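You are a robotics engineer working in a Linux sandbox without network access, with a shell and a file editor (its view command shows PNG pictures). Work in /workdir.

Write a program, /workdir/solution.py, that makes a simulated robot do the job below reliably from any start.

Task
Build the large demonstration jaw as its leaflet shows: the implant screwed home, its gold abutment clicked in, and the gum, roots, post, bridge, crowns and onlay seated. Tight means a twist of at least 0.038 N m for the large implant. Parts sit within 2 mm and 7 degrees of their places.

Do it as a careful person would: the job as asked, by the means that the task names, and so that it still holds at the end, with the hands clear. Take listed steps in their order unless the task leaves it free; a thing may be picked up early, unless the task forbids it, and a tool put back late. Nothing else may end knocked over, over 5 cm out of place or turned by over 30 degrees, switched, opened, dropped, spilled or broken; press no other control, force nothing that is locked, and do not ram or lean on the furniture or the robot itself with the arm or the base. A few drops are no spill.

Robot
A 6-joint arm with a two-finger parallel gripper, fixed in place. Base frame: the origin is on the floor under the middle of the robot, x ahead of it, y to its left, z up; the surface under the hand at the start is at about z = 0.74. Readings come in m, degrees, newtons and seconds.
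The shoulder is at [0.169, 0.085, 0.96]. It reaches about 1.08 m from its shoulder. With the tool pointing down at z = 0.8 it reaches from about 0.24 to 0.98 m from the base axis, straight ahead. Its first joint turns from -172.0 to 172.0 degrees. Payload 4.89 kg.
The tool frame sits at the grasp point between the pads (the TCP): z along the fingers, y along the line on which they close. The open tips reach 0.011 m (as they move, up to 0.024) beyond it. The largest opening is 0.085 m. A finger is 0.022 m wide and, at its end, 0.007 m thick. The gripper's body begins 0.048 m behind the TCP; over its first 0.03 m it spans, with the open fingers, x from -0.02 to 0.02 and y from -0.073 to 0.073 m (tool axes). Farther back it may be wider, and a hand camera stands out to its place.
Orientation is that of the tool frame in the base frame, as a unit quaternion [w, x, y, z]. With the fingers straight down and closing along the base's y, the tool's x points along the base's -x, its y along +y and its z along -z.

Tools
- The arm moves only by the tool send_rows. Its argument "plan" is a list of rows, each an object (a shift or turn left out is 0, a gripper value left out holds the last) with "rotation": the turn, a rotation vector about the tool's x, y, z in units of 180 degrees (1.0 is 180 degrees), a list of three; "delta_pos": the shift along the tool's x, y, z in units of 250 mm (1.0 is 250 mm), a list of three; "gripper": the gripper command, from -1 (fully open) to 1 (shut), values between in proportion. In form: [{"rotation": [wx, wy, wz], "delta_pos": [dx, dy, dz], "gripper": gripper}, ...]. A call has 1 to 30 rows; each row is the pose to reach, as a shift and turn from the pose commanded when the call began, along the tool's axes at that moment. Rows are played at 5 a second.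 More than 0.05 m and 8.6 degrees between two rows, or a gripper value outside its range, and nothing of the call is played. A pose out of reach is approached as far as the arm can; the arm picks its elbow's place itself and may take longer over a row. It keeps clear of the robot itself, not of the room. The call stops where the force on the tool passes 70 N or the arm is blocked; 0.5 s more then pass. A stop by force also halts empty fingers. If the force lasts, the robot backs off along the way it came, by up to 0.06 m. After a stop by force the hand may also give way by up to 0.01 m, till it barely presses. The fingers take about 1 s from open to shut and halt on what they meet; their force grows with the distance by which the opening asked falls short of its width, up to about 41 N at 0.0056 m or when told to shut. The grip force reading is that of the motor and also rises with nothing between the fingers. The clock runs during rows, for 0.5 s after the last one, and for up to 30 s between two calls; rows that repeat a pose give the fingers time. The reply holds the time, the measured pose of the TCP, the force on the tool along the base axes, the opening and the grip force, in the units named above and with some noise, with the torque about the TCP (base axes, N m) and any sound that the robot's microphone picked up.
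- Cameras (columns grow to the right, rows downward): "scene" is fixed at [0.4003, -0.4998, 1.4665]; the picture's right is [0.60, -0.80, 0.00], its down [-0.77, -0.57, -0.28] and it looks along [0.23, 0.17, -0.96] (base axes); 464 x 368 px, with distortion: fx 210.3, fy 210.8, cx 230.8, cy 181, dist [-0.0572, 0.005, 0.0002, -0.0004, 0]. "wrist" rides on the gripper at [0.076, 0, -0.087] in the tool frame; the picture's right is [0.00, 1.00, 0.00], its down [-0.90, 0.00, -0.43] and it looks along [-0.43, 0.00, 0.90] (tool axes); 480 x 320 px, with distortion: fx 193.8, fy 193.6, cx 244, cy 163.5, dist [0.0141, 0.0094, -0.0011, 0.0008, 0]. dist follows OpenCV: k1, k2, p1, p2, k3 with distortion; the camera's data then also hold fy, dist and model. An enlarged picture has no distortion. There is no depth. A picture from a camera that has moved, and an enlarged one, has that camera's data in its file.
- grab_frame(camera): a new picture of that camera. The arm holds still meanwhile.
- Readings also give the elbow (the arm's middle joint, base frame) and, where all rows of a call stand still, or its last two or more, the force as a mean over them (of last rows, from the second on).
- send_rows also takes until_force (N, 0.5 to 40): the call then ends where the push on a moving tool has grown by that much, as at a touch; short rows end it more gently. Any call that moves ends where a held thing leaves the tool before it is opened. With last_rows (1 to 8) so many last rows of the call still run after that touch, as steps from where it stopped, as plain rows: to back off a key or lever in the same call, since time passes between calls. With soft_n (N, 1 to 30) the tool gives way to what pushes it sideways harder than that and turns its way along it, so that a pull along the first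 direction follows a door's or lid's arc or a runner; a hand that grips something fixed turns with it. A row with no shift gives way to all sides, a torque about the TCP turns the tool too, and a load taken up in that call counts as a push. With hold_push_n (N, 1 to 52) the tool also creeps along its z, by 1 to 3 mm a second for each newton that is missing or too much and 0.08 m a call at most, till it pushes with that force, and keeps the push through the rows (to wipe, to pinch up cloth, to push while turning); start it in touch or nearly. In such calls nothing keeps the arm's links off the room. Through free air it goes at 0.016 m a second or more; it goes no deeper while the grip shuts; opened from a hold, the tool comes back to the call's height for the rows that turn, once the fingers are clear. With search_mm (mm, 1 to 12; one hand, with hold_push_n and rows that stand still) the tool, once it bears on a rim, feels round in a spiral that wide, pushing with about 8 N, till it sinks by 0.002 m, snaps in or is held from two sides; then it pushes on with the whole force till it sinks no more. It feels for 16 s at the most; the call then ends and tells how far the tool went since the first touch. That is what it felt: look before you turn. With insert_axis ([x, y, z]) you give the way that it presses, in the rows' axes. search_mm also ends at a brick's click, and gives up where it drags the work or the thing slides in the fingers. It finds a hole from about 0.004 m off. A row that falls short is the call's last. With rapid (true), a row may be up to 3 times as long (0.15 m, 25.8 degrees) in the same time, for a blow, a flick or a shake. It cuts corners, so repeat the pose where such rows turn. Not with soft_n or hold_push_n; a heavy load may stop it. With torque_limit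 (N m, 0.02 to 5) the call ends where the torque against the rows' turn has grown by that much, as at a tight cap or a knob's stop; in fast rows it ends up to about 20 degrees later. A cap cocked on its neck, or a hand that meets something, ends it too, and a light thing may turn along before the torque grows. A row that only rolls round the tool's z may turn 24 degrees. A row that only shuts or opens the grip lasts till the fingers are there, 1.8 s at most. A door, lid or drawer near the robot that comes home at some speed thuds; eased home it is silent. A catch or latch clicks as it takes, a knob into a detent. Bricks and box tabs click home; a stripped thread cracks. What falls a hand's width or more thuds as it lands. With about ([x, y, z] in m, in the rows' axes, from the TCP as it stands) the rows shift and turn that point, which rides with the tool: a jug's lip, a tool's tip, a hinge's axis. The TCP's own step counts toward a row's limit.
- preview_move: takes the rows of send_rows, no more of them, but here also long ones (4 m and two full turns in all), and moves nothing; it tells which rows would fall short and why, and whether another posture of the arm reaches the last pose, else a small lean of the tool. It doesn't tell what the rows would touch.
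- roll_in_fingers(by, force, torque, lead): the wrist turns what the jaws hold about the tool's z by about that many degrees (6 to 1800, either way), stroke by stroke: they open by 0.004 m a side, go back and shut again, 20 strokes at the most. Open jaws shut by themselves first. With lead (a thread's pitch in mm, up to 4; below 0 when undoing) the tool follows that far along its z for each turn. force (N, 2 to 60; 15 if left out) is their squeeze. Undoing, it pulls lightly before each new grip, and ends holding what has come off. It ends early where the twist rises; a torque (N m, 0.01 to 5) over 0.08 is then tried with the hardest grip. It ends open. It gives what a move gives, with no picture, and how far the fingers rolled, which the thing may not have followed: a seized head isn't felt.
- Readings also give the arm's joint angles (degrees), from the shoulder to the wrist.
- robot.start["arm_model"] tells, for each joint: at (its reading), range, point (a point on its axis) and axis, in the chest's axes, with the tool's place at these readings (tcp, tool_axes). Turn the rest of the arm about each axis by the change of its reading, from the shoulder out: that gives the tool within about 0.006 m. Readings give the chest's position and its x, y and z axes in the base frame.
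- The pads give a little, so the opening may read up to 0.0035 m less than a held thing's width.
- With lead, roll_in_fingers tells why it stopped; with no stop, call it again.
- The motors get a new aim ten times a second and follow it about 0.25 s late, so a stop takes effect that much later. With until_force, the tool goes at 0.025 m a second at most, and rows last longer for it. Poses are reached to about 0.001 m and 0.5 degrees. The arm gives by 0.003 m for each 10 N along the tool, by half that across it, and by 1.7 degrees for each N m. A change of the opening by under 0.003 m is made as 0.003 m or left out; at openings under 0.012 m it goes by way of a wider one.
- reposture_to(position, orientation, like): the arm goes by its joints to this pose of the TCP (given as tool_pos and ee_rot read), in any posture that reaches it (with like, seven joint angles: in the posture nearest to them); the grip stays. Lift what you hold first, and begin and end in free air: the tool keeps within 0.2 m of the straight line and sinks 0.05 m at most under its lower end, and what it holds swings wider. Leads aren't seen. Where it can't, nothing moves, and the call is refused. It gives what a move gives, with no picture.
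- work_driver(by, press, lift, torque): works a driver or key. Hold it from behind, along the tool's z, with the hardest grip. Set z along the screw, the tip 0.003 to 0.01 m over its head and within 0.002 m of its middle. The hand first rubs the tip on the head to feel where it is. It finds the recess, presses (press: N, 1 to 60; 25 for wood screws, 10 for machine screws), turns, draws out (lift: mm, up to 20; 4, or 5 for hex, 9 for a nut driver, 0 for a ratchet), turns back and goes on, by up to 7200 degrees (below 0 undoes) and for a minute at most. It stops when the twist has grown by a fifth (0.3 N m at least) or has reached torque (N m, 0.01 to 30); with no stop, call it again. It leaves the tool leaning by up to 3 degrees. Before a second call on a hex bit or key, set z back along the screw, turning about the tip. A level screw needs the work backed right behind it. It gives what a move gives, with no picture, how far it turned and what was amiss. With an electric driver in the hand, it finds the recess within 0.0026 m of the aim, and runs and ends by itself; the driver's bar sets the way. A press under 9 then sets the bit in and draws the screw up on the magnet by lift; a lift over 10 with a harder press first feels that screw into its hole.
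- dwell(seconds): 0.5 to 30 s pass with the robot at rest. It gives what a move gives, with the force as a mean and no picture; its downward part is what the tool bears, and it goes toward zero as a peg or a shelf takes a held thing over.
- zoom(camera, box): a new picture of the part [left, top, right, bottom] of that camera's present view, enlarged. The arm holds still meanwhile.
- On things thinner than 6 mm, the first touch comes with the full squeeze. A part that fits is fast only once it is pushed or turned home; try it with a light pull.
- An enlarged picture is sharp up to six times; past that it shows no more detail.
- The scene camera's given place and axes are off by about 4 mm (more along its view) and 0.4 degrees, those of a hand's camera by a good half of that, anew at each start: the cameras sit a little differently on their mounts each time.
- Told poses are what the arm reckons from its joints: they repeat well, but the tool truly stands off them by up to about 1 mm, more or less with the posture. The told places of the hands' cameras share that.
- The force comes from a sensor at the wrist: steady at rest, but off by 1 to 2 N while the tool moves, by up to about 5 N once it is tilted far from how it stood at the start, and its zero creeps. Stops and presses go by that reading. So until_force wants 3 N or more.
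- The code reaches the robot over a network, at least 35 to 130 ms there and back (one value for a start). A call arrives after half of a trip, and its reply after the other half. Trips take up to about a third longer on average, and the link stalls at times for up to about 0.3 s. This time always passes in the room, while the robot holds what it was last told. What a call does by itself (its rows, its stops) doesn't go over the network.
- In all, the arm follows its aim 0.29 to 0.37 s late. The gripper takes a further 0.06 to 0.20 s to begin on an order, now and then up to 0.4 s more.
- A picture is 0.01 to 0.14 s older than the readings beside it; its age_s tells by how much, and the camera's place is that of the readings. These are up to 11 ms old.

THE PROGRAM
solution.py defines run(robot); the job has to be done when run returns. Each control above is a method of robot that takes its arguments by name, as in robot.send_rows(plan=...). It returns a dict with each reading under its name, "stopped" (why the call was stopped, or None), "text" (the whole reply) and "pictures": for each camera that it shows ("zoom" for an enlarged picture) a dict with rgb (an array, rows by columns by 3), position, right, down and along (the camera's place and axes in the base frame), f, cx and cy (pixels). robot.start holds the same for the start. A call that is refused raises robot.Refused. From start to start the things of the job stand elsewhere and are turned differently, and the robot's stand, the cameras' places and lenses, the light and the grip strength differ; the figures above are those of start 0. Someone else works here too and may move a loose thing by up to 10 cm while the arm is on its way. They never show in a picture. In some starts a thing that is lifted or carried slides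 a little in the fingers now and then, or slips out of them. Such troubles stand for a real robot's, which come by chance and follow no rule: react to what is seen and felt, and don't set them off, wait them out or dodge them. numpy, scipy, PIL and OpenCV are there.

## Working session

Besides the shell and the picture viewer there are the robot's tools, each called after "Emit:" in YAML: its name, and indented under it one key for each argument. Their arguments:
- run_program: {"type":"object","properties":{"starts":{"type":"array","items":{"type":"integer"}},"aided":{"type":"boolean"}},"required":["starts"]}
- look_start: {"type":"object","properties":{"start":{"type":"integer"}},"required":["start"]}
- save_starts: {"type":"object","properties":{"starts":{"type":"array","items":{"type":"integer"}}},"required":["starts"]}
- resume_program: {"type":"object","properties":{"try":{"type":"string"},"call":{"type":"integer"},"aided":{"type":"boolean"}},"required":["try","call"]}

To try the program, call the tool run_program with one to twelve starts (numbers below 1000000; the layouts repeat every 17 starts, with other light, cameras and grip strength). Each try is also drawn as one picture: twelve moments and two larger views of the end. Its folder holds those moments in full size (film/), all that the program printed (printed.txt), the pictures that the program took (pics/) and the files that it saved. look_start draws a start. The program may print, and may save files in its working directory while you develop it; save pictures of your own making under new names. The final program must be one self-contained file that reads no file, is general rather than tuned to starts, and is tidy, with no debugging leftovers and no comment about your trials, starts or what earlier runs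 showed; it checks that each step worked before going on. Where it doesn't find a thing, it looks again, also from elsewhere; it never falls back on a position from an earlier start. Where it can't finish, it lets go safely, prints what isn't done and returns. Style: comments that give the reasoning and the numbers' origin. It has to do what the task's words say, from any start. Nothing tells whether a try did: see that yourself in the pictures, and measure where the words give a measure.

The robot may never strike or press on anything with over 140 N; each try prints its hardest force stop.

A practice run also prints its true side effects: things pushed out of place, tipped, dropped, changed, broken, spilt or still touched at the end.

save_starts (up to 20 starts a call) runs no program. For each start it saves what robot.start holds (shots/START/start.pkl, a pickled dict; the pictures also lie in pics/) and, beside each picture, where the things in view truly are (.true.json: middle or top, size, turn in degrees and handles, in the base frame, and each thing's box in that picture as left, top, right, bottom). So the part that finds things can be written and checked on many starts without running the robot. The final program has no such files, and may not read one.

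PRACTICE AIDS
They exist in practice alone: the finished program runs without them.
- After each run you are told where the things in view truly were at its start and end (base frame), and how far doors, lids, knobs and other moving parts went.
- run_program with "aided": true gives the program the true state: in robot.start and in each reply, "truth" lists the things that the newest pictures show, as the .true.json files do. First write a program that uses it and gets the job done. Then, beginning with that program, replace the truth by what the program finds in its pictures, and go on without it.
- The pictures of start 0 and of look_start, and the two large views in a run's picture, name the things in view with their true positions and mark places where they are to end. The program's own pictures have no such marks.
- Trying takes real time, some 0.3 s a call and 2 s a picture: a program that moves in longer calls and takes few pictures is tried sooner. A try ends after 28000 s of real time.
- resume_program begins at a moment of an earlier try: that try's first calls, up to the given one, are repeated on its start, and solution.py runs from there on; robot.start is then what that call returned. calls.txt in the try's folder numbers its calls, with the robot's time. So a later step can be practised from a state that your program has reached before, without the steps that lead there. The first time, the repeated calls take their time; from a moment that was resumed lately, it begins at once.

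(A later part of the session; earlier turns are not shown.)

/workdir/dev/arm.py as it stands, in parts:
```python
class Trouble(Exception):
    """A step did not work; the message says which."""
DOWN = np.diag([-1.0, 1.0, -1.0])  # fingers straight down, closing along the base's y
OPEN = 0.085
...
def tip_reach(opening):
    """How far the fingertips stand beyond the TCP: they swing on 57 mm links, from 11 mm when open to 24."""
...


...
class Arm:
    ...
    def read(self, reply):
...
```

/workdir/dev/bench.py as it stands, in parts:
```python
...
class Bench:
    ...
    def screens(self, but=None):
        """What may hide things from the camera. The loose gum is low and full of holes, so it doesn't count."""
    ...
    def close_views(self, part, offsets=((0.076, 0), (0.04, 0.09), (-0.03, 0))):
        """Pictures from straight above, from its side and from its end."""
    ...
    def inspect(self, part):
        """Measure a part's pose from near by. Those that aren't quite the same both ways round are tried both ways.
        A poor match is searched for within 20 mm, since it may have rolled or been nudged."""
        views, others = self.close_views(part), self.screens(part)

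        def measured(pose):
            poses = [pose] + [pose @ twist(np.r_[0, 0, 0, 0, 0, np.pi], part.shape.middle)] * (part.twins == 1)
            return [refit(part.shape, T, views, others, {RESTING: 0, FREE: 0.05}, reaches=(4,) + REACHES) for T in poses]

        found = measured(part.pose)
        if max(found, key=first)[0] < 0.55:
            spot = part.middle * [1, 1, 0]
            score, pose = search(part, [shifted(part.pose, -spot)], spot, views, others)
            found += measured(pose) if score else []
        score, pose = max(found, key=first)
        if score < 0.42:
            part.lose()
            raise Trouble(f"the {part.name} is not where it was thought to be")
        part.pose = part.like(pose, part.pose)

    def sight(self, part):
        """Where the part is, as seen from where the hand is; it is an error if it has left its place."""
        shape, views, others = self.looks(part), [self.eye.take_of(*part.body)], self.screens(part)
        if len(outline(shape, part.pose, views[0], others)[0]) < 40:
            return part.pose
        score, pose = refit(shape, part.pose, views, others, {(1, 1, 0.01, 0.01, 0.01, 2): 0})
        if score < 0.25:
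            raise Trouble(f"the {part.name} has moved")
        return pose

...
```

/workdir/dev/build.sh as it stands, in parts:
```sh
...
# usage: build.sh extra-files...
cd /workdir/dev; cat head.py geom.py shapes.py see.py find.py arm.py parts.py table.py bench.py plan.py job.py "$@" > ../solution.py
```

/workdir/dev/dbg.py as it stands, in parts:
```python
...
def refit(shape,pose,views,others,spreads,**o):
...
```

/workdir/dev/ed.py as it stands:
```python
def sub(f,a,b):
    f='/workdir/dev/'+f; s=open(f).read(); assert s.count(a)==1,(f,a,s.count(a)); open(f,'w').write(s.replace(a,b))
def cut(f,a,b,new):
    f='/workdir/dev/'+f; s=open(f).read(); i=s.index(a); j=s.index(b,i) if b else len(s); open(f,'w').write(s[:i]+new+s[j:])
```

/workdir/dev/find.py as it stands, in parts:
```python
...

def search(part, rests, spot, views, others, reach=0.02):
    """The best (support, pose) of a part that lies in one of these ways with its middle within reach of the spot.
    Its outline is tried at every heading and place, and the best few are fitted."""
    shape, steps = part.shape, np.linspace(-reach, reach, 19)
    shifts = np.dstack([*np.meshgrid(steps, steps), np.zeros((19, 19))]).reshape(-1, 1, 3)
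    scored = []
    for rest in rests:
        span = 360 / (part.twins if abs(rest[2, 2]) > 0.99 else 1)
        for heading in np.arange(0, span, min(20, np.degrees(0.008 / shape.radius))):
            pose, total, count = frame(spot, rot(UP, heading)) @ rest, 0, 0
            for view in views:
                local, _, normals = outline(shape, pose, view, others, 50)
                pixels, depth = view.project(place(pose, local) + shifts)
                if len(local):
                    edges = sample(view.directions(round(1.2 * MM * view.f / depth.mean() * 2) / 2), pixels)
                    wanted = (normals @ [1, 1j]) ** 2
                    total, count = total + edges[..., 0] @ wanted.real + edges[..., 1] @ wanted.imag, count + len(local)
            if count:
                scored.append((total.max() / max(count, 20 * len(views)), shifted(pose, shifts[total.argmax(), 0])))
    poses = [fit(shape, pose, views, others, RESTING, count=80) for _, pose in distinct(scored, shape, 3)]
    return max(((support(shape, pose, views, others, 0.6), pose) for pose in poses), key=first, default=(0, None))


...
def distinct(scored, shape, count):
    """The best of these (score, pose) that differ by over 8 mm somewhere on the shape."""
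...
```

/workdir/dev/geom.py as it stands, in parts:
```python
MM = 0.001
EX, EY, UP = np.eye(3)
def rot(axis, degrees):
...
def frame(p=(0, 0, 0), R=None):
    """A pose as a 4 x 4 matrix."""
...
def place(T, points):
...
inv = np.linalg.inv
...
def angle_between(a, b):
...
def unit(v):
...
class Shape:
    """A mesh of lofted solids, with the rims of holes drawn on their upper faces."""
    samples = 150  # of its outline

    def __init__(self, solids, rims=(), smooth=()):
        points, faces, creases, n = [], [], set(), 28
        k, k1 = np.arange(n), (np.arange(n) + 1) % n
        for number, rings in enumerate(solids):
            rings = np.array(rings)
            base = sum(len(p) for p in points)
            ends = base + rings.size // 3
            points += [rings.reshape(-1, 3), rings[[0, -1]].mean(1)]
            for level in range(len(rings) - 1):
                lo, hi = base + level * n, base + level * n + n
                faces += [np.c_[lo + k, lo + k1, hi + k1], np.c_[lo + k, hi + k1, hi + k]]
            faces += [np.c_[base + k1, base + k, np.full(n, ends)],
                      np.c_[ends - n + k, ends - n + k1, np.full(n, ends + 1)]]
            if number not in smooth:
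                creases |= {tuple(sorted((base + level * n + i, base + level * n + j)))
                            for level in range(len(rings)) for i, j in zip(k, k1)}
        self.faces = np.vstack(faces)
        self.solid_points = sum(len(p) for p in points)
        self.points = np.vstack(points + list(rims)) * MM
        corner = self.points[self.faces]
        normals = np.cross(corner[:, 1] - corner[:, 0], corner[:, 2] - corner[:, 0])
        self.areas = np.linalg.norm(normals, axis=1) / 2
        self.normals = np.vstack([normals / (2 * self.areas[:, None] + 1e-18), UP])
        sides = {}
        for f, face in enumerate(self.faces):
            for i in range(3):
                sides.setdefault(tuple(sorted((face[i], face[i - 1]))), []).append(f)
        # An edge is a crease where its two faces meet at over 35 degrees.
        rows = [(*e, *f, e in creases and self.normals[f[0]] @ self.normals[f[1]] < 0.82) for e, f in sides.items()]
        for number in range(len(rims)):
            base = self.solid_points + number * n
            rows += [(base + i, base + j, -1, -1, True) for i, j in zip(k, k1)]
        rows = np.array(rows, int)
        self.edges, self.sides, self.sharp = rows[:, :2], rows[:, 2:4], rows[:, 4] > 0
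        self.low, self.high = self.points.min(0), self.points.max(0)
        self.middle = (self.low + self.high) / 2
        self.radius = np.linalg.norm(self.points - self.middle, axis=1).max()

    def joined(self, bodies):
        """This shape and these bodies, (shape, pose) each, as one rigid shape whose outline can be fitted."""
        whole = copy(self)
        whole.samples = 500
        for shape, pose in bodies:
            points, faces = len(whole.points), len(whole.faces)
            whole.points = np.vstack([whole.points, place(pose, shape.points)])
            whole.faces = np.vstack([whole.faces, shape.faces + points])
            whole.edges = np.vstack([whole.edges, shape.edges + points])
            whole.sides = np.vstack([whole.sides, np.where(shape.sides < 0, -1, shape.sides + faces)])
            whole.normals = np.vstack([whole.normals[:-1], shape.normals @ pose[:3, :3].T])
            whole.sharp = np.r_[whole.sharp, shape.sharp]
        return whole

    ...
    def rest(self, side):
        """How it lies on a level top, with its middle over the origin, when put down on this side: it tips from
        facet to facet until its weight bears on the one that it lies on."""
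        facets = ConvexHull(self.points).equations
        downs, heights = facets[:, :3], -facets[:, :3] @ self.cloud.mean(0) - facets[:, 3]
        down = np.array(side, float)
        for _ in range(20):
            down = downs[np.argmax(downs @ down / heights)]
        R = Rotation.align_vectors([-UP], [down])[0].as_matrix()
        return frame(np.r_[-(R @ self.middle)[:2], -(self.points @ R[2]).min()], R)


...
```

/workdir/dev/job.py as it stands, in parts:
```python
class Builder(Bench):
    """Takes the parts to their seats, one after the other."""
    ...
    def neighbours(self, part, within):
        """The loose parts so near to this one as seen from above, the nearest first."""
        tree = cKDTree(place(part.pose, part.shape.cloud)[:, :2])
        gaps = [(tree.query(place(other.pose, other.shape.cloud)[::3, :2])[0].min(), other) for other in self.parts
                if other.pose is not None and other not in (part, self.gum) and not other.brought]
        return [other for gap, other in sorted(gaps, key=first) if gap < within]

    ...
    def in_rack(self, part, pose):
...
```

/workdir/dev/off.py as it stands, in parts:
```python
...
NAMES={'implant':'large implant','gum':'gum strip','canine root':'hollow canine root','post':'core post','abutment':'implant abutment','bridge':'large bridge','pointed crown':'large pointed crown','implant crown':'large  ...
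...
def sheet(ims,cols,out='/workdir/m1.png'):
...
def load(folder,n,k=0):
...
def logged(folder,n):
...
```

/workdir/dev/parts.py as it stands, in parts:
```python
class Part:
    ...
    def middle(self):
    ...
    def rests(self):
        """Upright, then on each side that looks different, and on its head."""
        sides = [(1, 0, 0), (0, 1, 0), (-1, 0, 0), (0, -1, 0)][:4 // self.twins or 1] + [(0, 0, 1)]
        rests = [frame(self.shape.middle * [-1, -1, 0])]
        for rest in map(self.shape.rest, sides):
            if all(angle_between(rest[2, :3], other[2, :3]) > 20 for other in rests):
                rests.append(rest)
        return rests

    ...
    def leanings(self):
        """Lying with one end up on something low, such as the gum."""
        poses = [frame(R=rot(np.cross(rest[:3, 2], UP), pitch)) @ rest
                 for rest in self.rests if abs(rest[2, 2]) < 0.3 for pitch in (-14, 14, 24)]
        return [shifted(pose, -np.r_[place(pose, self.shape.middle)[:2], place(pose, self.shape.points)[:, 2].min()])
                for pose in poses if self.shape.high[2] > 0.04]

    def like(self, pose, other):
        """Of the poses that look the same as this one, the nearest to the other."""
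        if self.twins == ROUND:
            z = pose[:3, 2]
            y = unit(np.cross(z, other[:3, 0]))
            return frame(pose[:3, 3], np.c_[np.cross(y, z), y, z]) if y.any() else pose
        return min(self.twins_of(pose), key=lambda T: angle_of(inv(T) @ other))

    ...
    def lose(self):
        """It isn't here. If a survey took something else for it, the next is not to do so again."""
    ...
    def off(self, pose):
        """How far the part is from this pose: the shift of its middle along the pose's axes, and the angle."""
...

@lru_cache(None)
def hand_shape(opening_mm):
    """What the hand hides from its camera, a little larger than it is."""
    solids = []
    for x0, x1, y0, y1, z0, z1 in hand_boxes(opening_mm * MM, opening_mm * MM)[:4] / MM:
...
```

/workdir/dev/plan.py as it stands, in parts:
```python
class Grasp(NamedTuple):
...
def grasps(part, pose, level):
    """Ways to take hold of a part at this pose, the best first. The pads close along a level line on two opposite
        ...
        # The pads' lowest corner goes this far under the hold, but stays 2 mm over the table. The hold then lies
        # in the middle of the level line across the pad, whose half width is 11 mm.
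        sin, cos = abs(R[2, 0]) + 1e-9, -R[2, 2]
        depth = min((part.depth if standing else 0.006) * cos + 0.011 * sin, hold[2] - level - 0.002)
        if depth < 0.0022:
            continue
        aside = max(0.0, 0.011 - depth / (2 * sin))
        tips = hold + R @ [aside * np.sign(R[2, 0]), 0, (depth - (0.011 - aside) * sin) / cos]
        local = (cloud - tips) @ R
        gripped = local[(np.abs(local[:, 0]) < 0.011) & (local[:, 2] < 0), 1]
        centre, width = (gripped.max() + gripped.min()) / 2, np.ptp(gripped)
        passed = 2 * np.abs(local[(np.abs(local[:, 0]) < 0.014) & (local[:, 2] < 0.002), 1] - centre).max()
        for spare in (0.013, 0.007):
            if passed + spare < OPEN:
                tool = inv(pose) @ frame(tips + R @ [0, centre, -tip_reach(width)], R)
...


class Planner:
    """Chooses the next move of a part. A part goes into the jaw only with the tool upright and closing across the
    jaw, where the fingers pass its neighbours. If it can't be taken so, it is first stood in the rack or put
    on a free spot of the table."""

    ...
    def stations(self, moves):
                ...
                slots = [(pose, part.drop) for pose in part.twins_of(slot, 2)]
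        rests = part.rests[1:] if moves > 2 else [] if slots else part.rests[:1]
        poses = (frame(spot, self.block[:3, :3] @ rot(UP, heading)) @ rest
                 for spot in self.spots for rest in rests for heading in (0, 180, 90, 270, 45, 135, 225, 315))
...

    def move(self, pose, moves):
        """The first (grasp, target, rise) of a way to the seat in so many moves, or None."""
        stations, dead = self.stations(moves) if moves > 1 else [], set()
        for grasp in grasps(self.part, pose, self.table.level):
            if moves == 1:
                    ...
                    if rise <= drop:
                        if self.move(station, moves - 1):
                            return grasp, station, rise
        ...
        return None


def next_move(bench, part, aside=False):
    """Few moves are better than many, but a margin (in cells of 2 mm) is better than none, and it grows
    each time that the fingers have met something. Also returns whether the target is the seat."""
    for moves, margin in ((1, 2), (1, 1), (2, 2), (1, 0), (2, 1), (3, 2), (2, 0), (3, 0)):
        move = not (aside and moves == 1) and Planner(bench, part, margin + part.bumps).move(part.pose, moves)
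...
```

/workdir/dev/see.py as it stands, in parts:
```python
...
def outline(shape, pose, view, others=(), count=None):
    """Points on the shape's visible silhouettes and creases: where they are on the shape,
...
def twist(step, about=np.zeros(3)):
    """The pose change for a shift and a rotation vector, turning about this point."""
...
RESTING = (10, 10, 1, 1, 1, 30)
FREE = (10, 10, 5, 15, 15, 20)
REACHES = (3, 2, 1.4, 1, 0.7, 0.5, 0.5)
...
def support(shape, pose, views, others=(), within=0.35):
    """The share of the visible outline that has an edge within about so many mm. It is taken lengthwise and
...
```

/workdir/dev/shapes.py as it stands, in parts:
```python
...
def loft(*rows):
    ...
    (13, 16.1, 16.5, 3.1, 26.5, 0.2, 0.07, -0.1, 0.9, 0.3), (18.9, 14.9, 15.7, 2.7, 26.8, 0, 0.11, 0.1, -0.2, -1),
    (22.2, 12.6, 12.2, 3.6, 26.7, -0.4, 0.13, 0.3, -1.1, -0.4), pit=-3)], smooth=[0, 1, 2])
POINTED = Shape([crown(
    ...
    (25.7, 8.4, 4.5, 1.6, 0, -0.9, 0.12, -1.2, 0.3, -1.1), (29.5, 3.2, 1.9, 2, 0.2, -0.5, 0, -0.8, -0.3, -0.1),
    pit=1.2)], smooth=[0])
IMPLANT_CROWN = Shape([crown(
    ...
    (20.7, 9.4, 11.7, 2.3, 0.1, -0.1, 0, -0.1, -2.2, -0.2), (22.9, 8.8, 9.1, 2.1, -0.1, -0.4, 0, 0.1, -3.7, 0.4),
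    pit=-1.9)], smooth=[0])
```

```bash
cd /workdir/dev; export OMP_NUM_THREADS=1 OPENBLAS_NUM_THREADS=1; python3 - <<'E'
from ed import *
# shapes: foot creases and holes underneath
sub('geom.py','''    """A mesh of lofted solids, with the rims of holes drawn on their upper faces."""''','''    """A mesh of lofted solids, with the rims of holes drawn on their upper and lower faces. A smooth solid has a
    crease only round its foot."""''')
sub('geom.py','rims=(), smooth=()):','rims=(), smooth=(), under=()):')
sub('geom.py','''            if number not in smooth:
                creases |= {tuple(sorted((base + level * n + i, base + level * n + j)))
                            for level in range(len(rings)) for i, j in zip(k, k1)}
''','''            creases |= {tuple(sorted((base + level * n + i, base + level * n + j)))
                        for level in range(1 if number in smooth else len(rings)) for i, j in zip(k, k1)}
''')
sub('geom.py','''        self.solid_points = sum(len(p) for p in points)
        self.points = np.vstack(points + list(rims)) * MM
''','''        self.points = np.vstack([*points, *under, *rims]) * MM
''')
sub('geom.py','''1e-18), UP])''','''1e-18), -UP, UP])  # the last two for rims''')
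sub('geom.py','''        for number in range(len(rims)):
            base = self.solid_points + number * n
            rows += [(base + i, base + j, -1, -1, True) for i, j in zip(k, k1)]
''','''        for number, side in enumerate([-2] * len(under) + [-1] * len(rims)):
            base = sum(len(p) for p in points) + number * n
            rows += [(base + i, base + j, side, side, True) for i, j in zip(k, k1)]
''')
sub('geom.py','np.where(shape.sides < 0, -1, shape.sides + faces)','shape.sides + faces * (shape.sides >= 0)')
sub('geom.py','whole.normals[:-1]','whole.normals[:-2]')
sub('geom.py','''    @lru_cache(None)
    def rest(self, side):
        """How it lies on a level top, with its middle over the origin, when put down on this side: it tips from
        facet to facet until its weight bears on the one that it lies on."""''','''    def grounded(self, R):
        """The pose with this orientation that has its middle over the origin and its lowest point at z = 0."""
        return frame(np.r_[-(R @ self.middle)[:2], -(self.points @ R[2]).min()], R)

    def rest(self, side):
        """How it lies on a level top when put down on this side: it tips from facet to facet until its weight
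        bears on the one that it lies on."""''')
sub('geom.py','''        R = Rotation.align_vectors([-UP], [down])[0].as_matrix()
        return frame(np.r_[-(R @ self.middle)[:2], -(self.points @ R[2]).min()], R)
''','''        return self.grounded(Rotation.align_vectors([-UP], [down])[0].as_matrix())
''')
sub('shapes.py','''-1.1, -0.4), pit=-3)], smooth=[0, 1, 2])''','''-1.1, -0.4), pit=-3)], smooth=[0, 1, 2],
    under=loft((0, 5.9, 7.9, None, -31.3), (0, 8.6, 10.2, None, 26.3)))''')
sub('shapes.py','''    pit=1.2)], smooth=[0])''','''    pit=1.2)], smooth=[0], under=loft((0, 5.1, 7.1)))''')
sub('shapes.py','''    pit=-1.9)], smooth=[0])''','''    pit=-1.9)], smooth=[0], under=loft((0, 6.1, 6.1)))''')
sub('parts.py','''        rests = [frame(self.shape.middle * [-1, -1, 0])]''','''        rests = [self.shape.grounded(np.eye(3))]''')
cut('parts.py','''        poses = [frame(R=rot(np.cross''','''    def like(''','''        return [self.shape.grounded(rot(np.cross(rest[:3, 2], UP), pitch) @ rest[:3, :3])
                for rest in self.rests if abs(rest[2, 2]) < 0.3 and self.shape.high[2] > 0.04 for pitch in (-14, 14, 24)]

    @cached_property
    def tumbles(self):
        """Every way up, 30 degrees apart, as it may have fallen against something."""
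        return [self.shape.grounded(rot(EY, tilt) @ rot(UP, roll))
                for tilt in range(30, 180, 30) for roll in range(0, 360 // self.twins, 30)]

''')
sub('find.py','others, reach=0.02):','others, spread=RESTING, best=3, reach=0.02):')
sub('find.py','''others, RESTING, count=80) for _, pose in distinct(scored, shape, 3)]''','''others, spread, count=80) for _, pose in distinct(scored, shape, best)]''')
cut('bench.py','''        """Measure a part's pose from near by.''','''    def sight(''','''        """Measure a part's pose from near by. Those that aren't quite the same both ways round are tried both ways.
        One that lies, or matches poorly, is searched for every way up within 20 mm: it may have rolled or toppled."""
        views, others = self.close_views(part), self.screens(part)

        def measured(pose):
            poses = [pose] + [pose @ twist(np.r_[0, 0, 0, 0, 0, np.pi], part.shape.middle)] * (part.twins == 1)
            return [refit(part.shape, T, views, others, {RESTING: 0, FREE: 0.05}, reaches=(4,) + REACHES) for T in poses]

        found = measured(part.pose)
        score, pose = max(found, key=first)
        if score < 0.58 or pose[2, 2] < 0.95:
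            spot = np.r_[part.middle[:2], max(place(part.pose, part.shape.points)[:, 2].min(), self.table.level)]
            ways = [part.shape.grounded(part.pose[:3, :3])]
            for rests in [ways] if part is self.gum else [ways + part.rests + part.leanings, part.tumbles]:
                score, pose = search(part, rests, spot, views, others, FREE, 8)
                found += measured(pose) if score else []
        score, pose = max(found, key=first)
        # Where the part is, over 0.5 of its outline matches as a rule; elsewhere under 0.4.
        if score < 0.42:
            part.lose()
            raise Trouble(f"the {part.name} is not where it was thought to be")
        part.pose, part.guessed = part.like(pose, part.pose), part.guessed and score < 0.58

''')
E
cat > /tmp/t3.py <<'E'
exec(open('/workdir/dev/off.py').read())
def offline(folder,n):
    name,V,pose,poses,truth=logged(folder,n)
    class R: start=pickle.load(open(f'/workdir/shots/0/start.pkl','rb'))
    b=Builder(R)
    for p in b.parts+[b.block,b.rack]: p.pose,p.seated=poses[p.name]
    class T: level=b.block.pose[2,3]
    b.table=T; p=next(p for p in b.parts if p.name==name); p.pose=pose; b.close_views=lambda part:V; t0=time.time()
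    try: b.inspect(p)
    except Trouble as e: print(e); p.pose=pose
    t=truth.get(NAMES.get(name,name)); O=b.screens(p)
    print(folder,n,name,'%.2f -> %.2f'%(support(p.shape,pose,V,O),support(*p.body,V,O)),'tilt %.0f/%s'%(angle_between(p.pose[:3,2],UP),t['tilt']),(p.middle-t['centre'])*1000,'%.0fs'%(time.time()-t0))
    ims=[]
    for v in V:
        im=np.uint8(np.clip(v.rgb*1.3,0,255)).copy()
        for u in outline(*p.body,v,O,130)[1]: cv2.circle(im,tuple((u*8).astype(int)),7,(0,255,255),-1,cv2.LINE_AA,3)
        ims.append(im)
    return ims
if __name__=='__main__':
    ims=[]
    for a in sys.argv[1:]:
        f,n=a.split(':'); ims+=offline(f,int(n))
    sheet(ims,3)
E
cp /tmp/t3.py t_inspect.py; ls ../runs/026_start27 | grep inspect_implant_crown | tr '\n' ' '; python3 t_inspect.py 026_start27:74 026_start27:75 026_start27:76
```

```text
v072_inspect_implant_crown.jpg v074_inspect_implant_crown.jpg v075_inspect_implant_crown.jpg v076_inspect_implant_crown.jpg v077_inspect_implant_crown.jpg v078_inspect_implant_crown.jpg v079_inspect_implant_crown.jpg 026_start27 74 implant crown 0.28 -> 0.69 tilt 94/94 [-0.46  0.31 -0.47] 8s
the implant crown is not where it was thought to be
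026_start27 75 implant crown 0.24 -> 0.24 tilt 131/94 [-158.75  211.96   31.38] 8s
the implant crown is not where it was thought to be
026_start27 76 implant crown 0.27 -> 0.27 tilt 1/94 [-151.05  -67.89   36.64] 8s
```

View /workdir/m1.png

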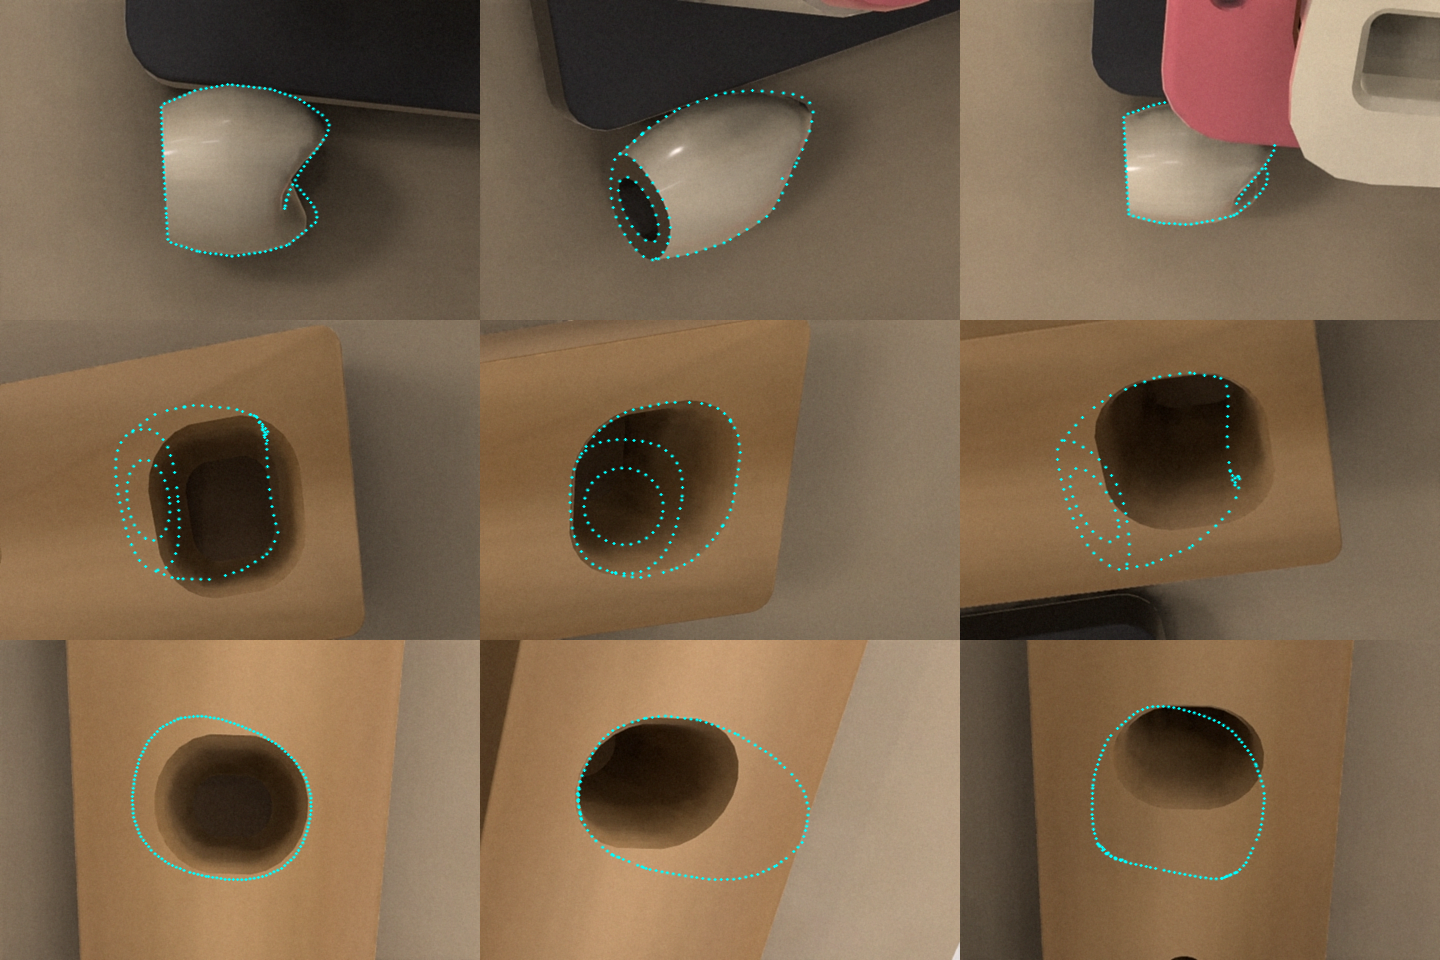

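```bash
cd /workdir/dev; export OMP_NUM_THREADS=1 OPENBLAS_NUM_THREADS=1; python3 - <<'E'
from ed import *
cut('plan.py','''        local = (cloud - tips) @ R
''','''class Planner:''','''        yield from closings(pose, cloud, tips, R)


def rough_grasps(part, pose, level):
    """Any pinch that will do to carry a part out of a tight place: the pads touch it on their faces, at points that
    are opposite to within 10 degrees or, failing that, within the 20 that their friction safely holds."""
    cloud, middle = place(pose, part.shape.cloud), place(pose, part.shape.middle)
    low, high = max(cloud[:, 2].min(), level), cloud[:, 2].max()
    asides = sorted(np.arange(-5, 6) * part.shape.radius / 6, key=abs)
    heights = sorted(np.linspace(low + 0.002, high - 0.005, 5), key=lambda z: abs(z - middle[2] + 0.006))
    for skew, lean, aside, heading in product((0.18, 0.36), (0, 20, -20), asides, range(0, 360, 15)):
        R = rot(UP, heading) @ DOWN @ rot(EY, lean)
        for height in heights:
            tips = np.r_[middle[:2] + aside * unit(R[:2, 0]), height + 0.011 * abs(R[2, 0])]
            x, y, z = ((cloud - tips) @ R).T
            gripped, faces = (np.abs(x) < 0.011) & (z < 0), (np.abs(x) < 0.009) & (z < -0.0015)
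            if faces.any() and np.ptp(y[gripped]) > 0.008:
                a, b = [np.c_[x, z][faces & (side * y > (side * y[gripped]).max() - 0.0005)] for side in (1, -1)]
                if len(a) and len(b) and cKDTree(a).query(b)[0].min() < skew * np.ptp(y[gripped]):
                    yield from closings(pose, cloud, tips, R)


def closings(pose, cloud, tips, R):
    """The grasps with the fingertips here, centred on what lies between them: with room to spare, or with little."""
    x, y, z = ((cloud - tips) @ R).T
    gripped = y[(np.abs(x) < 0.011) & (z < 0)]
    centre, width = (gripped.max() + gripped.min()) / 2, np.ptp(gripped)
    passed = 2 * np.abs(y[(np.abs(x) < 0.014) & (z < 0.002)] - centre).max()
    tool = inv(pose) @ frame(tips + R @ [0, centre, -tip_reach(width)], R) if passed < OPEN else None
    return [Grasp(tool, width, passed + spare) for spare in (0.013, 0.007) if passed + spare < OPEN]


''')
sub('plan.py','''    on a free spot of the table."""''','''    on a free spot of the table; at worst, it is just carried there as it lies."""''')
sub('plan.py','''        rests = part.rests[1:] if moves > 2 else [] if slots else part.rests[:1]
''','''        rests = {2: [] if slots else part.rests[:1], 3: part.rests[1:],
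                 UNKNOWN: [part.shape.grounded(self.block[:3, :3].T @ part.pose[:3, :3])]}[moves]
''')
sub('plan.py','''        for grasp in grasps(self.part, pose, self.table.level):''','''        for grasp in (rough_grasps if moves == UNKNOWN else grasps)(self.part, pose, self.table.level):''')
sub('plan.py','''                        if self.move(station, moves - 1):''','''                        if moves == UNKNOWN or self.move(station, moves - 1):''')
sub('plan.py','''class Planner:''','''UNKNOWN = np.inf  # how many moves it will take


class Planner:''')
sub('plan.py','''    for moves, margin in ((1, 2), (1, 1), (2, 2), (1, 0), (2, 1), (3, 2), (2, 0), (3, 0)):''','''    for moves, margin in ((1, 2), (1, 1), (2, 2), (1, 0), (2, 1), (3, 2), (3, 1),
                          (UNKNOWN, 1), (2, 0), (3, 0), (UNKNOWN, 0)):''')
sub('job.py','''                if other.pose is not None and other not in (part, self.gum) and not other.brought]''','''                if other.pose is not None and other not in (part, self.gum)
                and not other.seated and not self.in_rack(other, other.pose)]''')
E
cat > /tmp/t2.py <<'E'
exec(open('/workdir/dev/off.py').read())
def show(b,p):
    s=''; t0=time.time()
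    for i in range(4):
        m=next_move(b,p)
        if not m: s+=' NOPLAN'; break
        g,target,rise,final=m; A,Z=p.pose@g.tool,target@g.tool
        s+=' [lean %.0f>%.0f w%.0f o%.0f r%.0f at %s %s]'%(angle_between(A[:3,2],-UP),angle_between(Z[:3,2],-UP),g.width*1000,g.opening*1000,rise*1000,np.round(place(g.tool,[0,0,tip_reach(g.width)])*1000),'seat' if final else np.round(place(inv(b.block.pose),target[:3,3])*1000))
        p.pose=target
        if final: break
    print('   ',p.name,s,'%.1fs'%(time.time()-t0))
if __name__=='__main__':
  for a in sys.argv[1:]:
    f,n=a.split(':'); show(*load(f,int(n),int(f.split('start')[1])))
E
cp /tmp/t2.py t_noplan.py; ls ../runs/026_start28/noplan*; python3 t_noplan.py 026_start16:1 026_start28:2 026_start28:4 026_start27:4
```

```text
../runs/026_start28/noplan2.pkl
../runs/026_start28/noplan4.pkl
    implant  [lean 0>0 w44 o57 r0 at [ 5.  4. 21.] [-241.  -94.    5.]] [lean 35>50 w15 o28 r8 at [-0.  0. 29.] [ -23. -115.    8.]] [lean 0>0 w15 o28 r0 at [ 0. -0. 31.] seat] 0.6s
    canine root  [lean 0>0 w47 o61 r0 at [-2.  0. 23.] [120. 109.  15.]] [lean 45>54 w20 o33 r8 at [-0.  0. 33.] [-134.  -89.    5.]] [lean 0>0 w20 o33 r0 at [-0. -0. 36.] seat] 0.5s
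    canine root  [lean 0>0 w20 o33 r0 at [ 1. -0. 23.] [  4. 144.  15.]] [lean 0>0 w20 o33 r0 at [ 6. -1. 24.] [  4. 144.  15.]] [lean 0>0 w20 o33 r0 at [ 6. -1. 24.] [  4. 144.  15.]] [lean 0>0 w20 o33 r0 at [ 6. -1. 24.] [  4. 144.  15.]] 8.0s
    implant crown  [lean 0>0 w27 o40 r0 at [ 6.  0. 19.] [22. 85. 20.]] [lean 0>0 w27 o40 r0 at [ 3.  0. 16.] [22. 85. 20.]] [lean 0>0 w27 o40 r0 at [ 3.  0. 16.] [22. 85. 20.]] [lean 0>0 w27 o40 r0 at [ 3.  0. 16.] [22. 85. 20.]] 42.1s
```

```bash
cd /workdir; ls; ls dev; wc -l dev/*.py; cat dev/build.sh
```

```text
data
dev
m1.png
m2.png
m3.png
pics
runs
shots
solution.py
start0
arm.py
ba.py
base.py
bench.py
block.pkl
build.sh
dbg.py
e1.py
e2.py
e3.py
ed.py
exp.py
find.py
fit_block.py
fit_parts.py
geom.py
head.py
job.py
mont.py
off.py
ortho.py
parts.pkl
parts.py
plan.py
rep.sh
see.py
shapes.py
shapes0.py
t_id.py
t_inspect.py
t_noplan.py
t_plan.py
table.py
vs.py
   160 dev/arm.py
    76 dev/ba.py
    84 dev/base.py
   317 dev/bench.py
    96 dev/dbg.py
    11 dev/e1.py
    30 dev/e2.py
     9 dev/e3.py
     4 dev/ed.py
    87 dev/exp.py
    77 dev/find.py
    12 dev/fit_block.py
    19 dev/fit_parts.py
   151 dev/geom.py
    10 dev/head.py
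   265 dev/job.py
    11 dev/mont.py
    42 dev/off.py
    14 dev/ortho.py
   124 dev/parts.py
   151 dev/plan.py
   253 dev/see.py
    69 dev/shapes.py
    60 dev/shapes0.py
    11 dev/t_id.py
    23 dev/t_inspect.py
    14 dev/t_noplan.py
    29 dev/t_plan.py
   132 dev/table.py
    11 dev/vs.py
  2352 total
#!/bin/bash
# usage: build.sh extra-files...
cd /workdir/dev; cat head.py geom.py shapes.py see.py find.py arm.py parts.py table.py bench.py plan.py job.py "$@" > ../solution.py
```

```bash
cd /workdir/dev; cat head.py geom.py shapes.py
```

```text
"""Builds the large demonstration jaw as its leaflet shows."""
from copy import copy
from functools import cached_property, lru_cache
from itertools import islice, product
from typing import NamedTuple

import cv2
import numpy as np
from scipy.spatial import ConvexHull, cKDTree
from scipy.spatial.transform import Rotation

MM = 0.001
EX, EY, UP = np.eye(3)


def rot(axis, degrees):
    axis = np.asarray(axis, float)
    return Rotation.from_rotvec(axis / np.linalg.norm(axis) * np.radians(degrees)).as_matrix()


def frame(p=(0, 0, 0), R=None):
    """A pose as a 4 x 4 matrix."""
    T = np.eye(4)
    T[:3, 3] = p
    if R is not None:
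        T[:3, :3] = R
    return T


def place(T, points):
    return np.asarray(points) @ T[:3, :3].T + T[:3, 3]


inv = np.linalg.inv


def angle_of(R):
    return np.degrees(np.linalg.norm(Rotation.from_matrix(R[:3, :3]).as_rotvec()))


def angle_between(a, b):
    return np.degrees(np.arctan2(np.linalg.norm(np.cross(a, b)), a @ b))


def yaw_of(T):
    return np.degrees(np.arctan2(T[1, 0], T[0, 0]))


def wrap(degrees):
    return (degrees + 180) % 360 - 180


def unit(v):
    return v / max(np.linalg.norm(v), 1e-12)


def ring(z, a, b, r=None, x=0.0):
    """A level ring of 28 points (mm): half sizes a and b, corner radius r; an ellipse without r."""
    if r is None:
        t = (np.arange(28) + 0.5) * np.pi / 14
        return np.c_[x + a * np.cos(t), b * np.sin(t), np.full(28, z)]
    quarter = np.repeat(np.arange(4), 7)
    t = (quarter + np.tile(np.linspace(0, 1, 7), 4)) * np.pi / 2
    sx, sy = np.array([1, -1, -1, 1])[quarter], np.array([1, 1, -1, -1])[quarter]
    return np.c_[x + sx * (a - r) + r * np.cos(t), sy * (b - r) + r * np.sin(t), np.full(28, z)]


def tooth_ring(z, a, b, power, x=0.0, y=0.0, taper=0.0, slope=0.0, saddle=0.0, cusps=0.0):
    """A ring of a crown (mm): a superellipse that narrows along y and whose height waves."""
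    t = np.arange(28) * np.pi / 14
    c, s = np.cos(t), np.sin(t)
    r = (np.abs(c) ** power + np.abs(s) ** power) ** (-1 / power)
    return np.c_[x + a * r * c * (1 + taper * r * s), y + b * r * s,
                 z + slope * s + saddle * np.cos(2 * t) + cusps * np.cos(4 * t)]


class Shape:
    """A mesh of lofted solids, with the rims of holes drawn on their upper and lower faces. A smooth solid has a
    crease only round its foot."""
    samples = 150  # of its outline

    def __init__(self, solids, rims=(), smooth=(), under=()):
        points, faces, creases, n = [], [], set(), 28
        k, k1 = np.arange(n), (np.arange(n) + 1) % n
        for number, rings in enumerate(solids):
            rings = np.array(rings)
            base = sum(len(p) for p in points)
            ends = base + rings.size // 3
            points += [rings.reshape(-1, 3), rings[[0, -1]].mean(1)]
            for level in range(len(rings) - 1):
                lo, hi = base + level * n, base + level * n + n
                faces += [np.c_[lo + k, lo + k1, hi + k1], np.c_[lo + k, hi + k1, hi + k]]
            faces += [np.c_[base + k1, base + k, np.full(n, ends)],
                      np.c_[ends - n + k, ends - n + k1, np.full(n, ends + 1)]]
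            creases |= {tuple(sorted((base + level * n + i, base + level * n + j)))
                        for level in range(1 if number in smooth else len(rings)) for i, j in zip(k, k1)}
        self.faces = np.vstack(faces)
        self.points = np.vstack([*points, *under, *rims]) * MM
        corner = self.points[self.faces]
        normals = np.cross(corner[:, 1] - corner[:, 0], corner[:, 2] - corner[:, 0])
        self.areas = np.linalg.norm(normals, axis=1) / 2
        self.normals = np.vstack([normals / (2 * self.areas[:, None] + 1e-18), -UP, UP])  # the last two for rims
        sides = {}
        for f, face in enumerate(self.faces):
            for i in range(3):
                sides.setdefault(tuple(sorted((face[i], face[i - 1]))), []).append(f)
        # An edge is a crease where its two faces meet at over 35 degrees.
        rows = [(*e, *f, e in creases and self.normals[f[0]] @ self.normals[f[1]] < 0.82) for e, f in sides.items()]
        for number, side in enumerate([-2] * len(under) + [-1] * len(rims)):
            base = sum(len(p) for p in points) + number * n
            rows += [(base + i, base + j, side, side, True) for i, j in zip(k, k1)]
        rows = np.array(rows, int)
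        self.edges, self.sides, self.sharp = rows[:, :2], rows[:, 2:4], rows[:, 4] > 0
        self.low, self.high = self.points.min(0), self.points.max(0)
        self.middle = (self.low + self.high) / 2
        self.radius = np.linalg.norm(self.points - self.middle, axis=1).max()

    def joined(self, bodies):
        """This shape and these bodies, (shape, pose) each, as one rigid shape whose outline can be fitted."""
        whole = copy(self)
        whole.samples = 500
        for shape, pose in bodies:
            points, faces = len(whole.points), len(whole.faces)
            whole.points = np.vstack([whole.points, place(pose, shape.points)])
            whole.faces = np.vstack([whole.faces, shape.faces + points])
            whole.edges = np.vstack([whole.edges, shape.edges + points])
            whole.sides = np.vstack([whole.sides, shape.sides + faces * (shape.sides >= 0)])
            whole.normals = np.vstack([whole.normals[:-2], shape.normals @ pose[:3, :3].T])
            whole.sharp = np.r_[whole.sharp, shape.sharp]
        return whole

    @cached_property
    def cloud(self):
        """Points all over the surface, one to 4 square mm."""
        chance = np.random.default_rng(0)
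        faces = chance.choice(self.faces, int(self.areas.sum() / (2 * MM) ** 2), p=self.areas / self.areas.sum())
        spread = np.einsum("pc,pck->pk", chance.dirichlet([1, 1, 1], len(faces)), self.points[faces])
        return np.vstack([self.points, spread])

    def grounded(self, R):
        """The pose with this orientation that has its middle over the origin and its lowest point at z = 0."""
        return frame(np.r_[-(R @ self.middle)[:2], -(self.points @ R[2]).min()], R)

    def rest(self, side):
        """How it lies on a level top when put down on this side: it tips from facet to facet until its weight
        bears on the one that it lies on."""
        facets = ConvexHull(self.points).equations
        downs, heights = facets[:, :3], -facets[:, :3] @ self.cloud.mean(0) - facets[:, 3]
        down = np.array(side, float)
        for _ in range(20):
            down = downs[np.argmax(downs @ down / heights)]
        return self.grounded(Rotation.align_vectors([-UP], [down])[0].as_matrix())


def between(A, B, share):
    turn = Rotation.from_matrix(A[:3, :3].T @ B[:3, :3]).as_rotvec()
    return frame(A[:3, 3] + share * (B[:3, 3] - A[:3, 3]), A[:3, :3] @ Rotation.from_rotvec(share * turn).as_matrix())


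def shifted(T, by):
    return frame(T[:3, 3] + by, T[:3, :3])


# The kit's shapes in mm, measured from enlarged pictures. Each has its origin in the middle of its foot, with
# z up and x along the jaw as it sits when built. Rows are the arguments of ring or tooth_ring.

def loft(*rows):
    return [ring(*row) for row in rows]


def crown(*rows, pit):
    """Tooth rings, closed by a small one that lies this far over the last."""
    rings = [tooth_ring(*row) for row in rows]
    middle = rings[-1].mean(0)
    return rings + [(rings[-1] - middle) * [0.25, 0.25, 0.1] + middle + [0, 0, pit]]


def sockets(z):
    return loft((z, 8.6, 11.2, 8.5, -70), (z, 9.5, 12.2, 9.4, -22.1),
                (z, 13.4, 14.3, 10.1, 35.5), (z, 13.4, 14.3, 10.1, 68.9))


BLOCK = Shape([loft((0, 111.7, 39.7, 8), (12, 111.7, 39.7, 8)), loft((12, 98.8, 23.9, 9.7), (52, 98.8, 23.9, 9.7))]
              + [loft((52, 2.45, 2.45, None, x), (57.4, 2.45, 2.45, None, x), (59.1, 1.7, 1.7, None, x))
                 for x in (-89, 91)], sockets(52) + loft((52, 6.05, 6.05, None, -45.9)))
RACK = Shape([loft((0, 188, 26, 4), (35.6, 188, 26, 4))],
             loft((35.6, 14, 14.8, 10.6, -164.5), (35.6, 9.1, 11.6, 8.9, -70.5), (35.6, 6, 6, None, -23.5),
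                  (35.6, 14, 14.8, 10.6, 23.5), (35.6, 10, 12.6, 9.8, 117.5)))
GUM = Shape([loft((0, 98.6, 22.6, 9.8), (8.4, 98.6, 22.6, 9.8), (9.3, 97.6, 21.6, 8.8))],
            sockets(9.3) + loft((9.3, 8.45, 8.45, None, -45.9), (9.3, 2.9, 2.9, None, -89), (9.3, 2.9, 2.9, None, 91)),
            smooth=[0])
IMPLANT = Shape([loft((0, 3.05, 3.05), (3.1, 5.4, 5.4), (28.1, 5.4, 5.4)), loft((28.1, 7.45, 7.45), (43, 7.45, 7.45))],
                loft((43, 4.2, 4.2)))
CANINE = Shape([loft((0, 2.7, 5.3, 1.6), (9.8, 4.7, 7.2, 4.5), (31, 7.35, 9.85, 7), (46, 7.35, 9.85, 7.2))],
               loft((46, 3.4, 3.4)))
PREMOLAR = Shape([loft((0, 3.7, 5.9, 2.2), (8.8, 5.8, 8, 5.5), (30.5, 8.5, 10.85, 7.5), (46, 8.5, 10.85, 8.4)),
                  loft((46, 5.5, 7.5), (57.3, 4.5, 6.1), (59.2, 3.2, 4.5))])
MOLAR_BODY = loft((0, 7.6, 8.3, 3.5), (10.6, 10.1, 10.9, 8), (30.4, 12.3, 13.1, 9.3), (46, 12.2, 13.1, 9))
MOLAR = Shape([MOLAR_BODY, loft((46, 8.2, 9.8), (57, 6.7, 8.2), (59.3, 4.8, 6.9))])
DRILLED = Shape([MOLAR_BODY, [tooth_ring(46, 12.3, 13.7, 2.95, 0, -0.3, 0.06),
                              tooth_ring(51.4, 14.6, 15.2, 2.95, 0, -0.1, 0.06),
                              tooth_ring(59.1, 15.4, 16.4, 2.95, 0, -0.3, 0.07)]], loft((59.1, 8.4, 6.4, 3.1)))
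POST = Shape([loft((0, 1.7, 1.7), (1, 2.3, 2.3), (13, 2.3, 2.3)), loft((13, 4.7, 6.7), (23.7, 4, 5.7), (26.4, 2.9, 4))])
ABUTMENT = Shape([loft((0, 2.5, 2.5), (1, 3.2, 3.2), (8, 3.2, 3.2)), loft((8, 7.55, 7.55), (8.7, 7.55, 7.55)),
                  loft((8.7, 5.7, 5.7), (19.2, 4.9, 4.9), (22.1, 3.4, 3.4))])
ONLAY = Shape([loft((0, 6.5, 4, 2), (7, 7, 4.5, 2)), crown(
    (7, 15.1, 16.3, 3.1, 0.1, 0.1, 0.08), (10.7, 15, 16.1, 2.8, -0.2, 0, 0.06, 0, -0.3, -0.9),
    (13.9, 13.1, 15.4, 2.9, 0.6, -0.5, 0.13, 0.6, -0.7, -1.4),
    (18.3, 9.8, 12.7, 3.2, -0.5, 0.2, 0.05, 0.9, 1.2, -1.6), pit=-3)], smooth=[1])
BRIDGE = Shape([crown(
    (0, 8.1, 10.9, 2.6, -31.8, -0.1, 0.01), (5.3, 10, 12.6, 2.9, -31.2, -0.1, 0.02, 0.5, -0.2, 0.6),
    (14, 9.8, 13.5, 2.9, -32.2, -0.1, 0, 0.5, 0.7, 0.3), (20.3, 9.5, 12.4, 2.6, -31.3, -0.2, -0.03, 0.3, 0.2, 0.2),
    (24, 6.9, 10.2, 2.6, -31.9, -0.9, -0.03, 0.3, -0.6, -0.1), pit=-3), crown(
    (1, 12.7, 12.2, 3.1, -4.3, 0.2, 0.04, -0.2, -0.2, -0.3), (4.9, 15.8, 14.2, 3.1, -3.9, 0.2, -0.06, -0.5, 0.1, -0.3),
    (11.4, 17.4, 15.6, 2.9, -4.1, 0.5, -0.07, 0.6, 0, -0.8), (19, 15.7, 14.9, 2.9, -3.9, 0.4, -0.09, 0.2, 0.4, -0.2),
    (22.9, 12.1, 11.9, 3.3, -4.5, 0.1, -0.03, 0.4, 0.2, -0.4), pit=-3), crown(
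    (0, 13.2, 13.1, 2.7, 26.5, 0.1, 0.08), (4.3, 15, 15.1, 3.1, 26.6, 0.3, 0.07, 0.4, 0.2, -0.3),
    (13, 16.1, 16.5, 3.1, 26.5, 0.2, 0.07, -0.1, 0.9, 0.3), (18.9, 14.9, 15.7, 2.7, 26.8, 0, 0.11, 0.1, -0.2, -1),
    (22.2, 12.6, 12.2, 3.6, 26.7, -0.4, 0.13, 0.3, -1.1, -0.4), pit=-3)], smooth=[0, 1, 2],
    under=loft((0, 5.9, 7.9, None, -31.3), (0, 8.6, 10.2, None, 26.3)))
POINTED = Shape([crown(
    (0, 7.2, 11.1, 2.25, -0.1, 1.6, -0.09), (5, 8.4, 12.5, 2.3, 0.1, 1, -0.06, -0.5, 0.4, 0.5),
    (12, 11.1, 10.9, 1.9, 0.1, -0.2, 0.1, -0.1, 0, -0.1), (21.6, 10.4, 6.1, 2.3, -0.2, -1.1, 0.26, -1.2, -0.4, -0.5),
    (25.7, 8.4, 4.5, 1.6, 0, -0.9, 0.12, -1.2, 0.3, -1.1), (29.5, 3.2, 1.9, 2, 0.2, -0.5, 0, -0.8, -0.3, -0.1),
    pit=1.2)], smooth=[0], under=loft((0, 5.1, 7.1)))
IMPLANT_CROWN = Shape([crown(
    (0, 8.4, 10.6, 2.6, 0, 0.2, -0.11), (5.5, 10.4, 12.8, 2.3, 0, 0, -0.09, -0.4, 0.6, -0.3),
    (10.9, 10.8, 13.6, 2.4, 0, 0.2, -0.09, 0.4, -0.2, -0.4), (17, 10.3, 13, 2.3, 0, 0.2, -0.1, -0.3, -1.1, -0.6),
    (20.7, 9.4, 11.7, 2.3, 0.1, -0.1, 0, -0.1, -2.2, -0.2), (22.9, 8.8, 9.1, 2.1, -0.1, -0.4, 0, 0.1, -3.7, 0.4),
    pit=-1.9)], smooth=[0], under=loft((0, 6.1, 6.1)))
```

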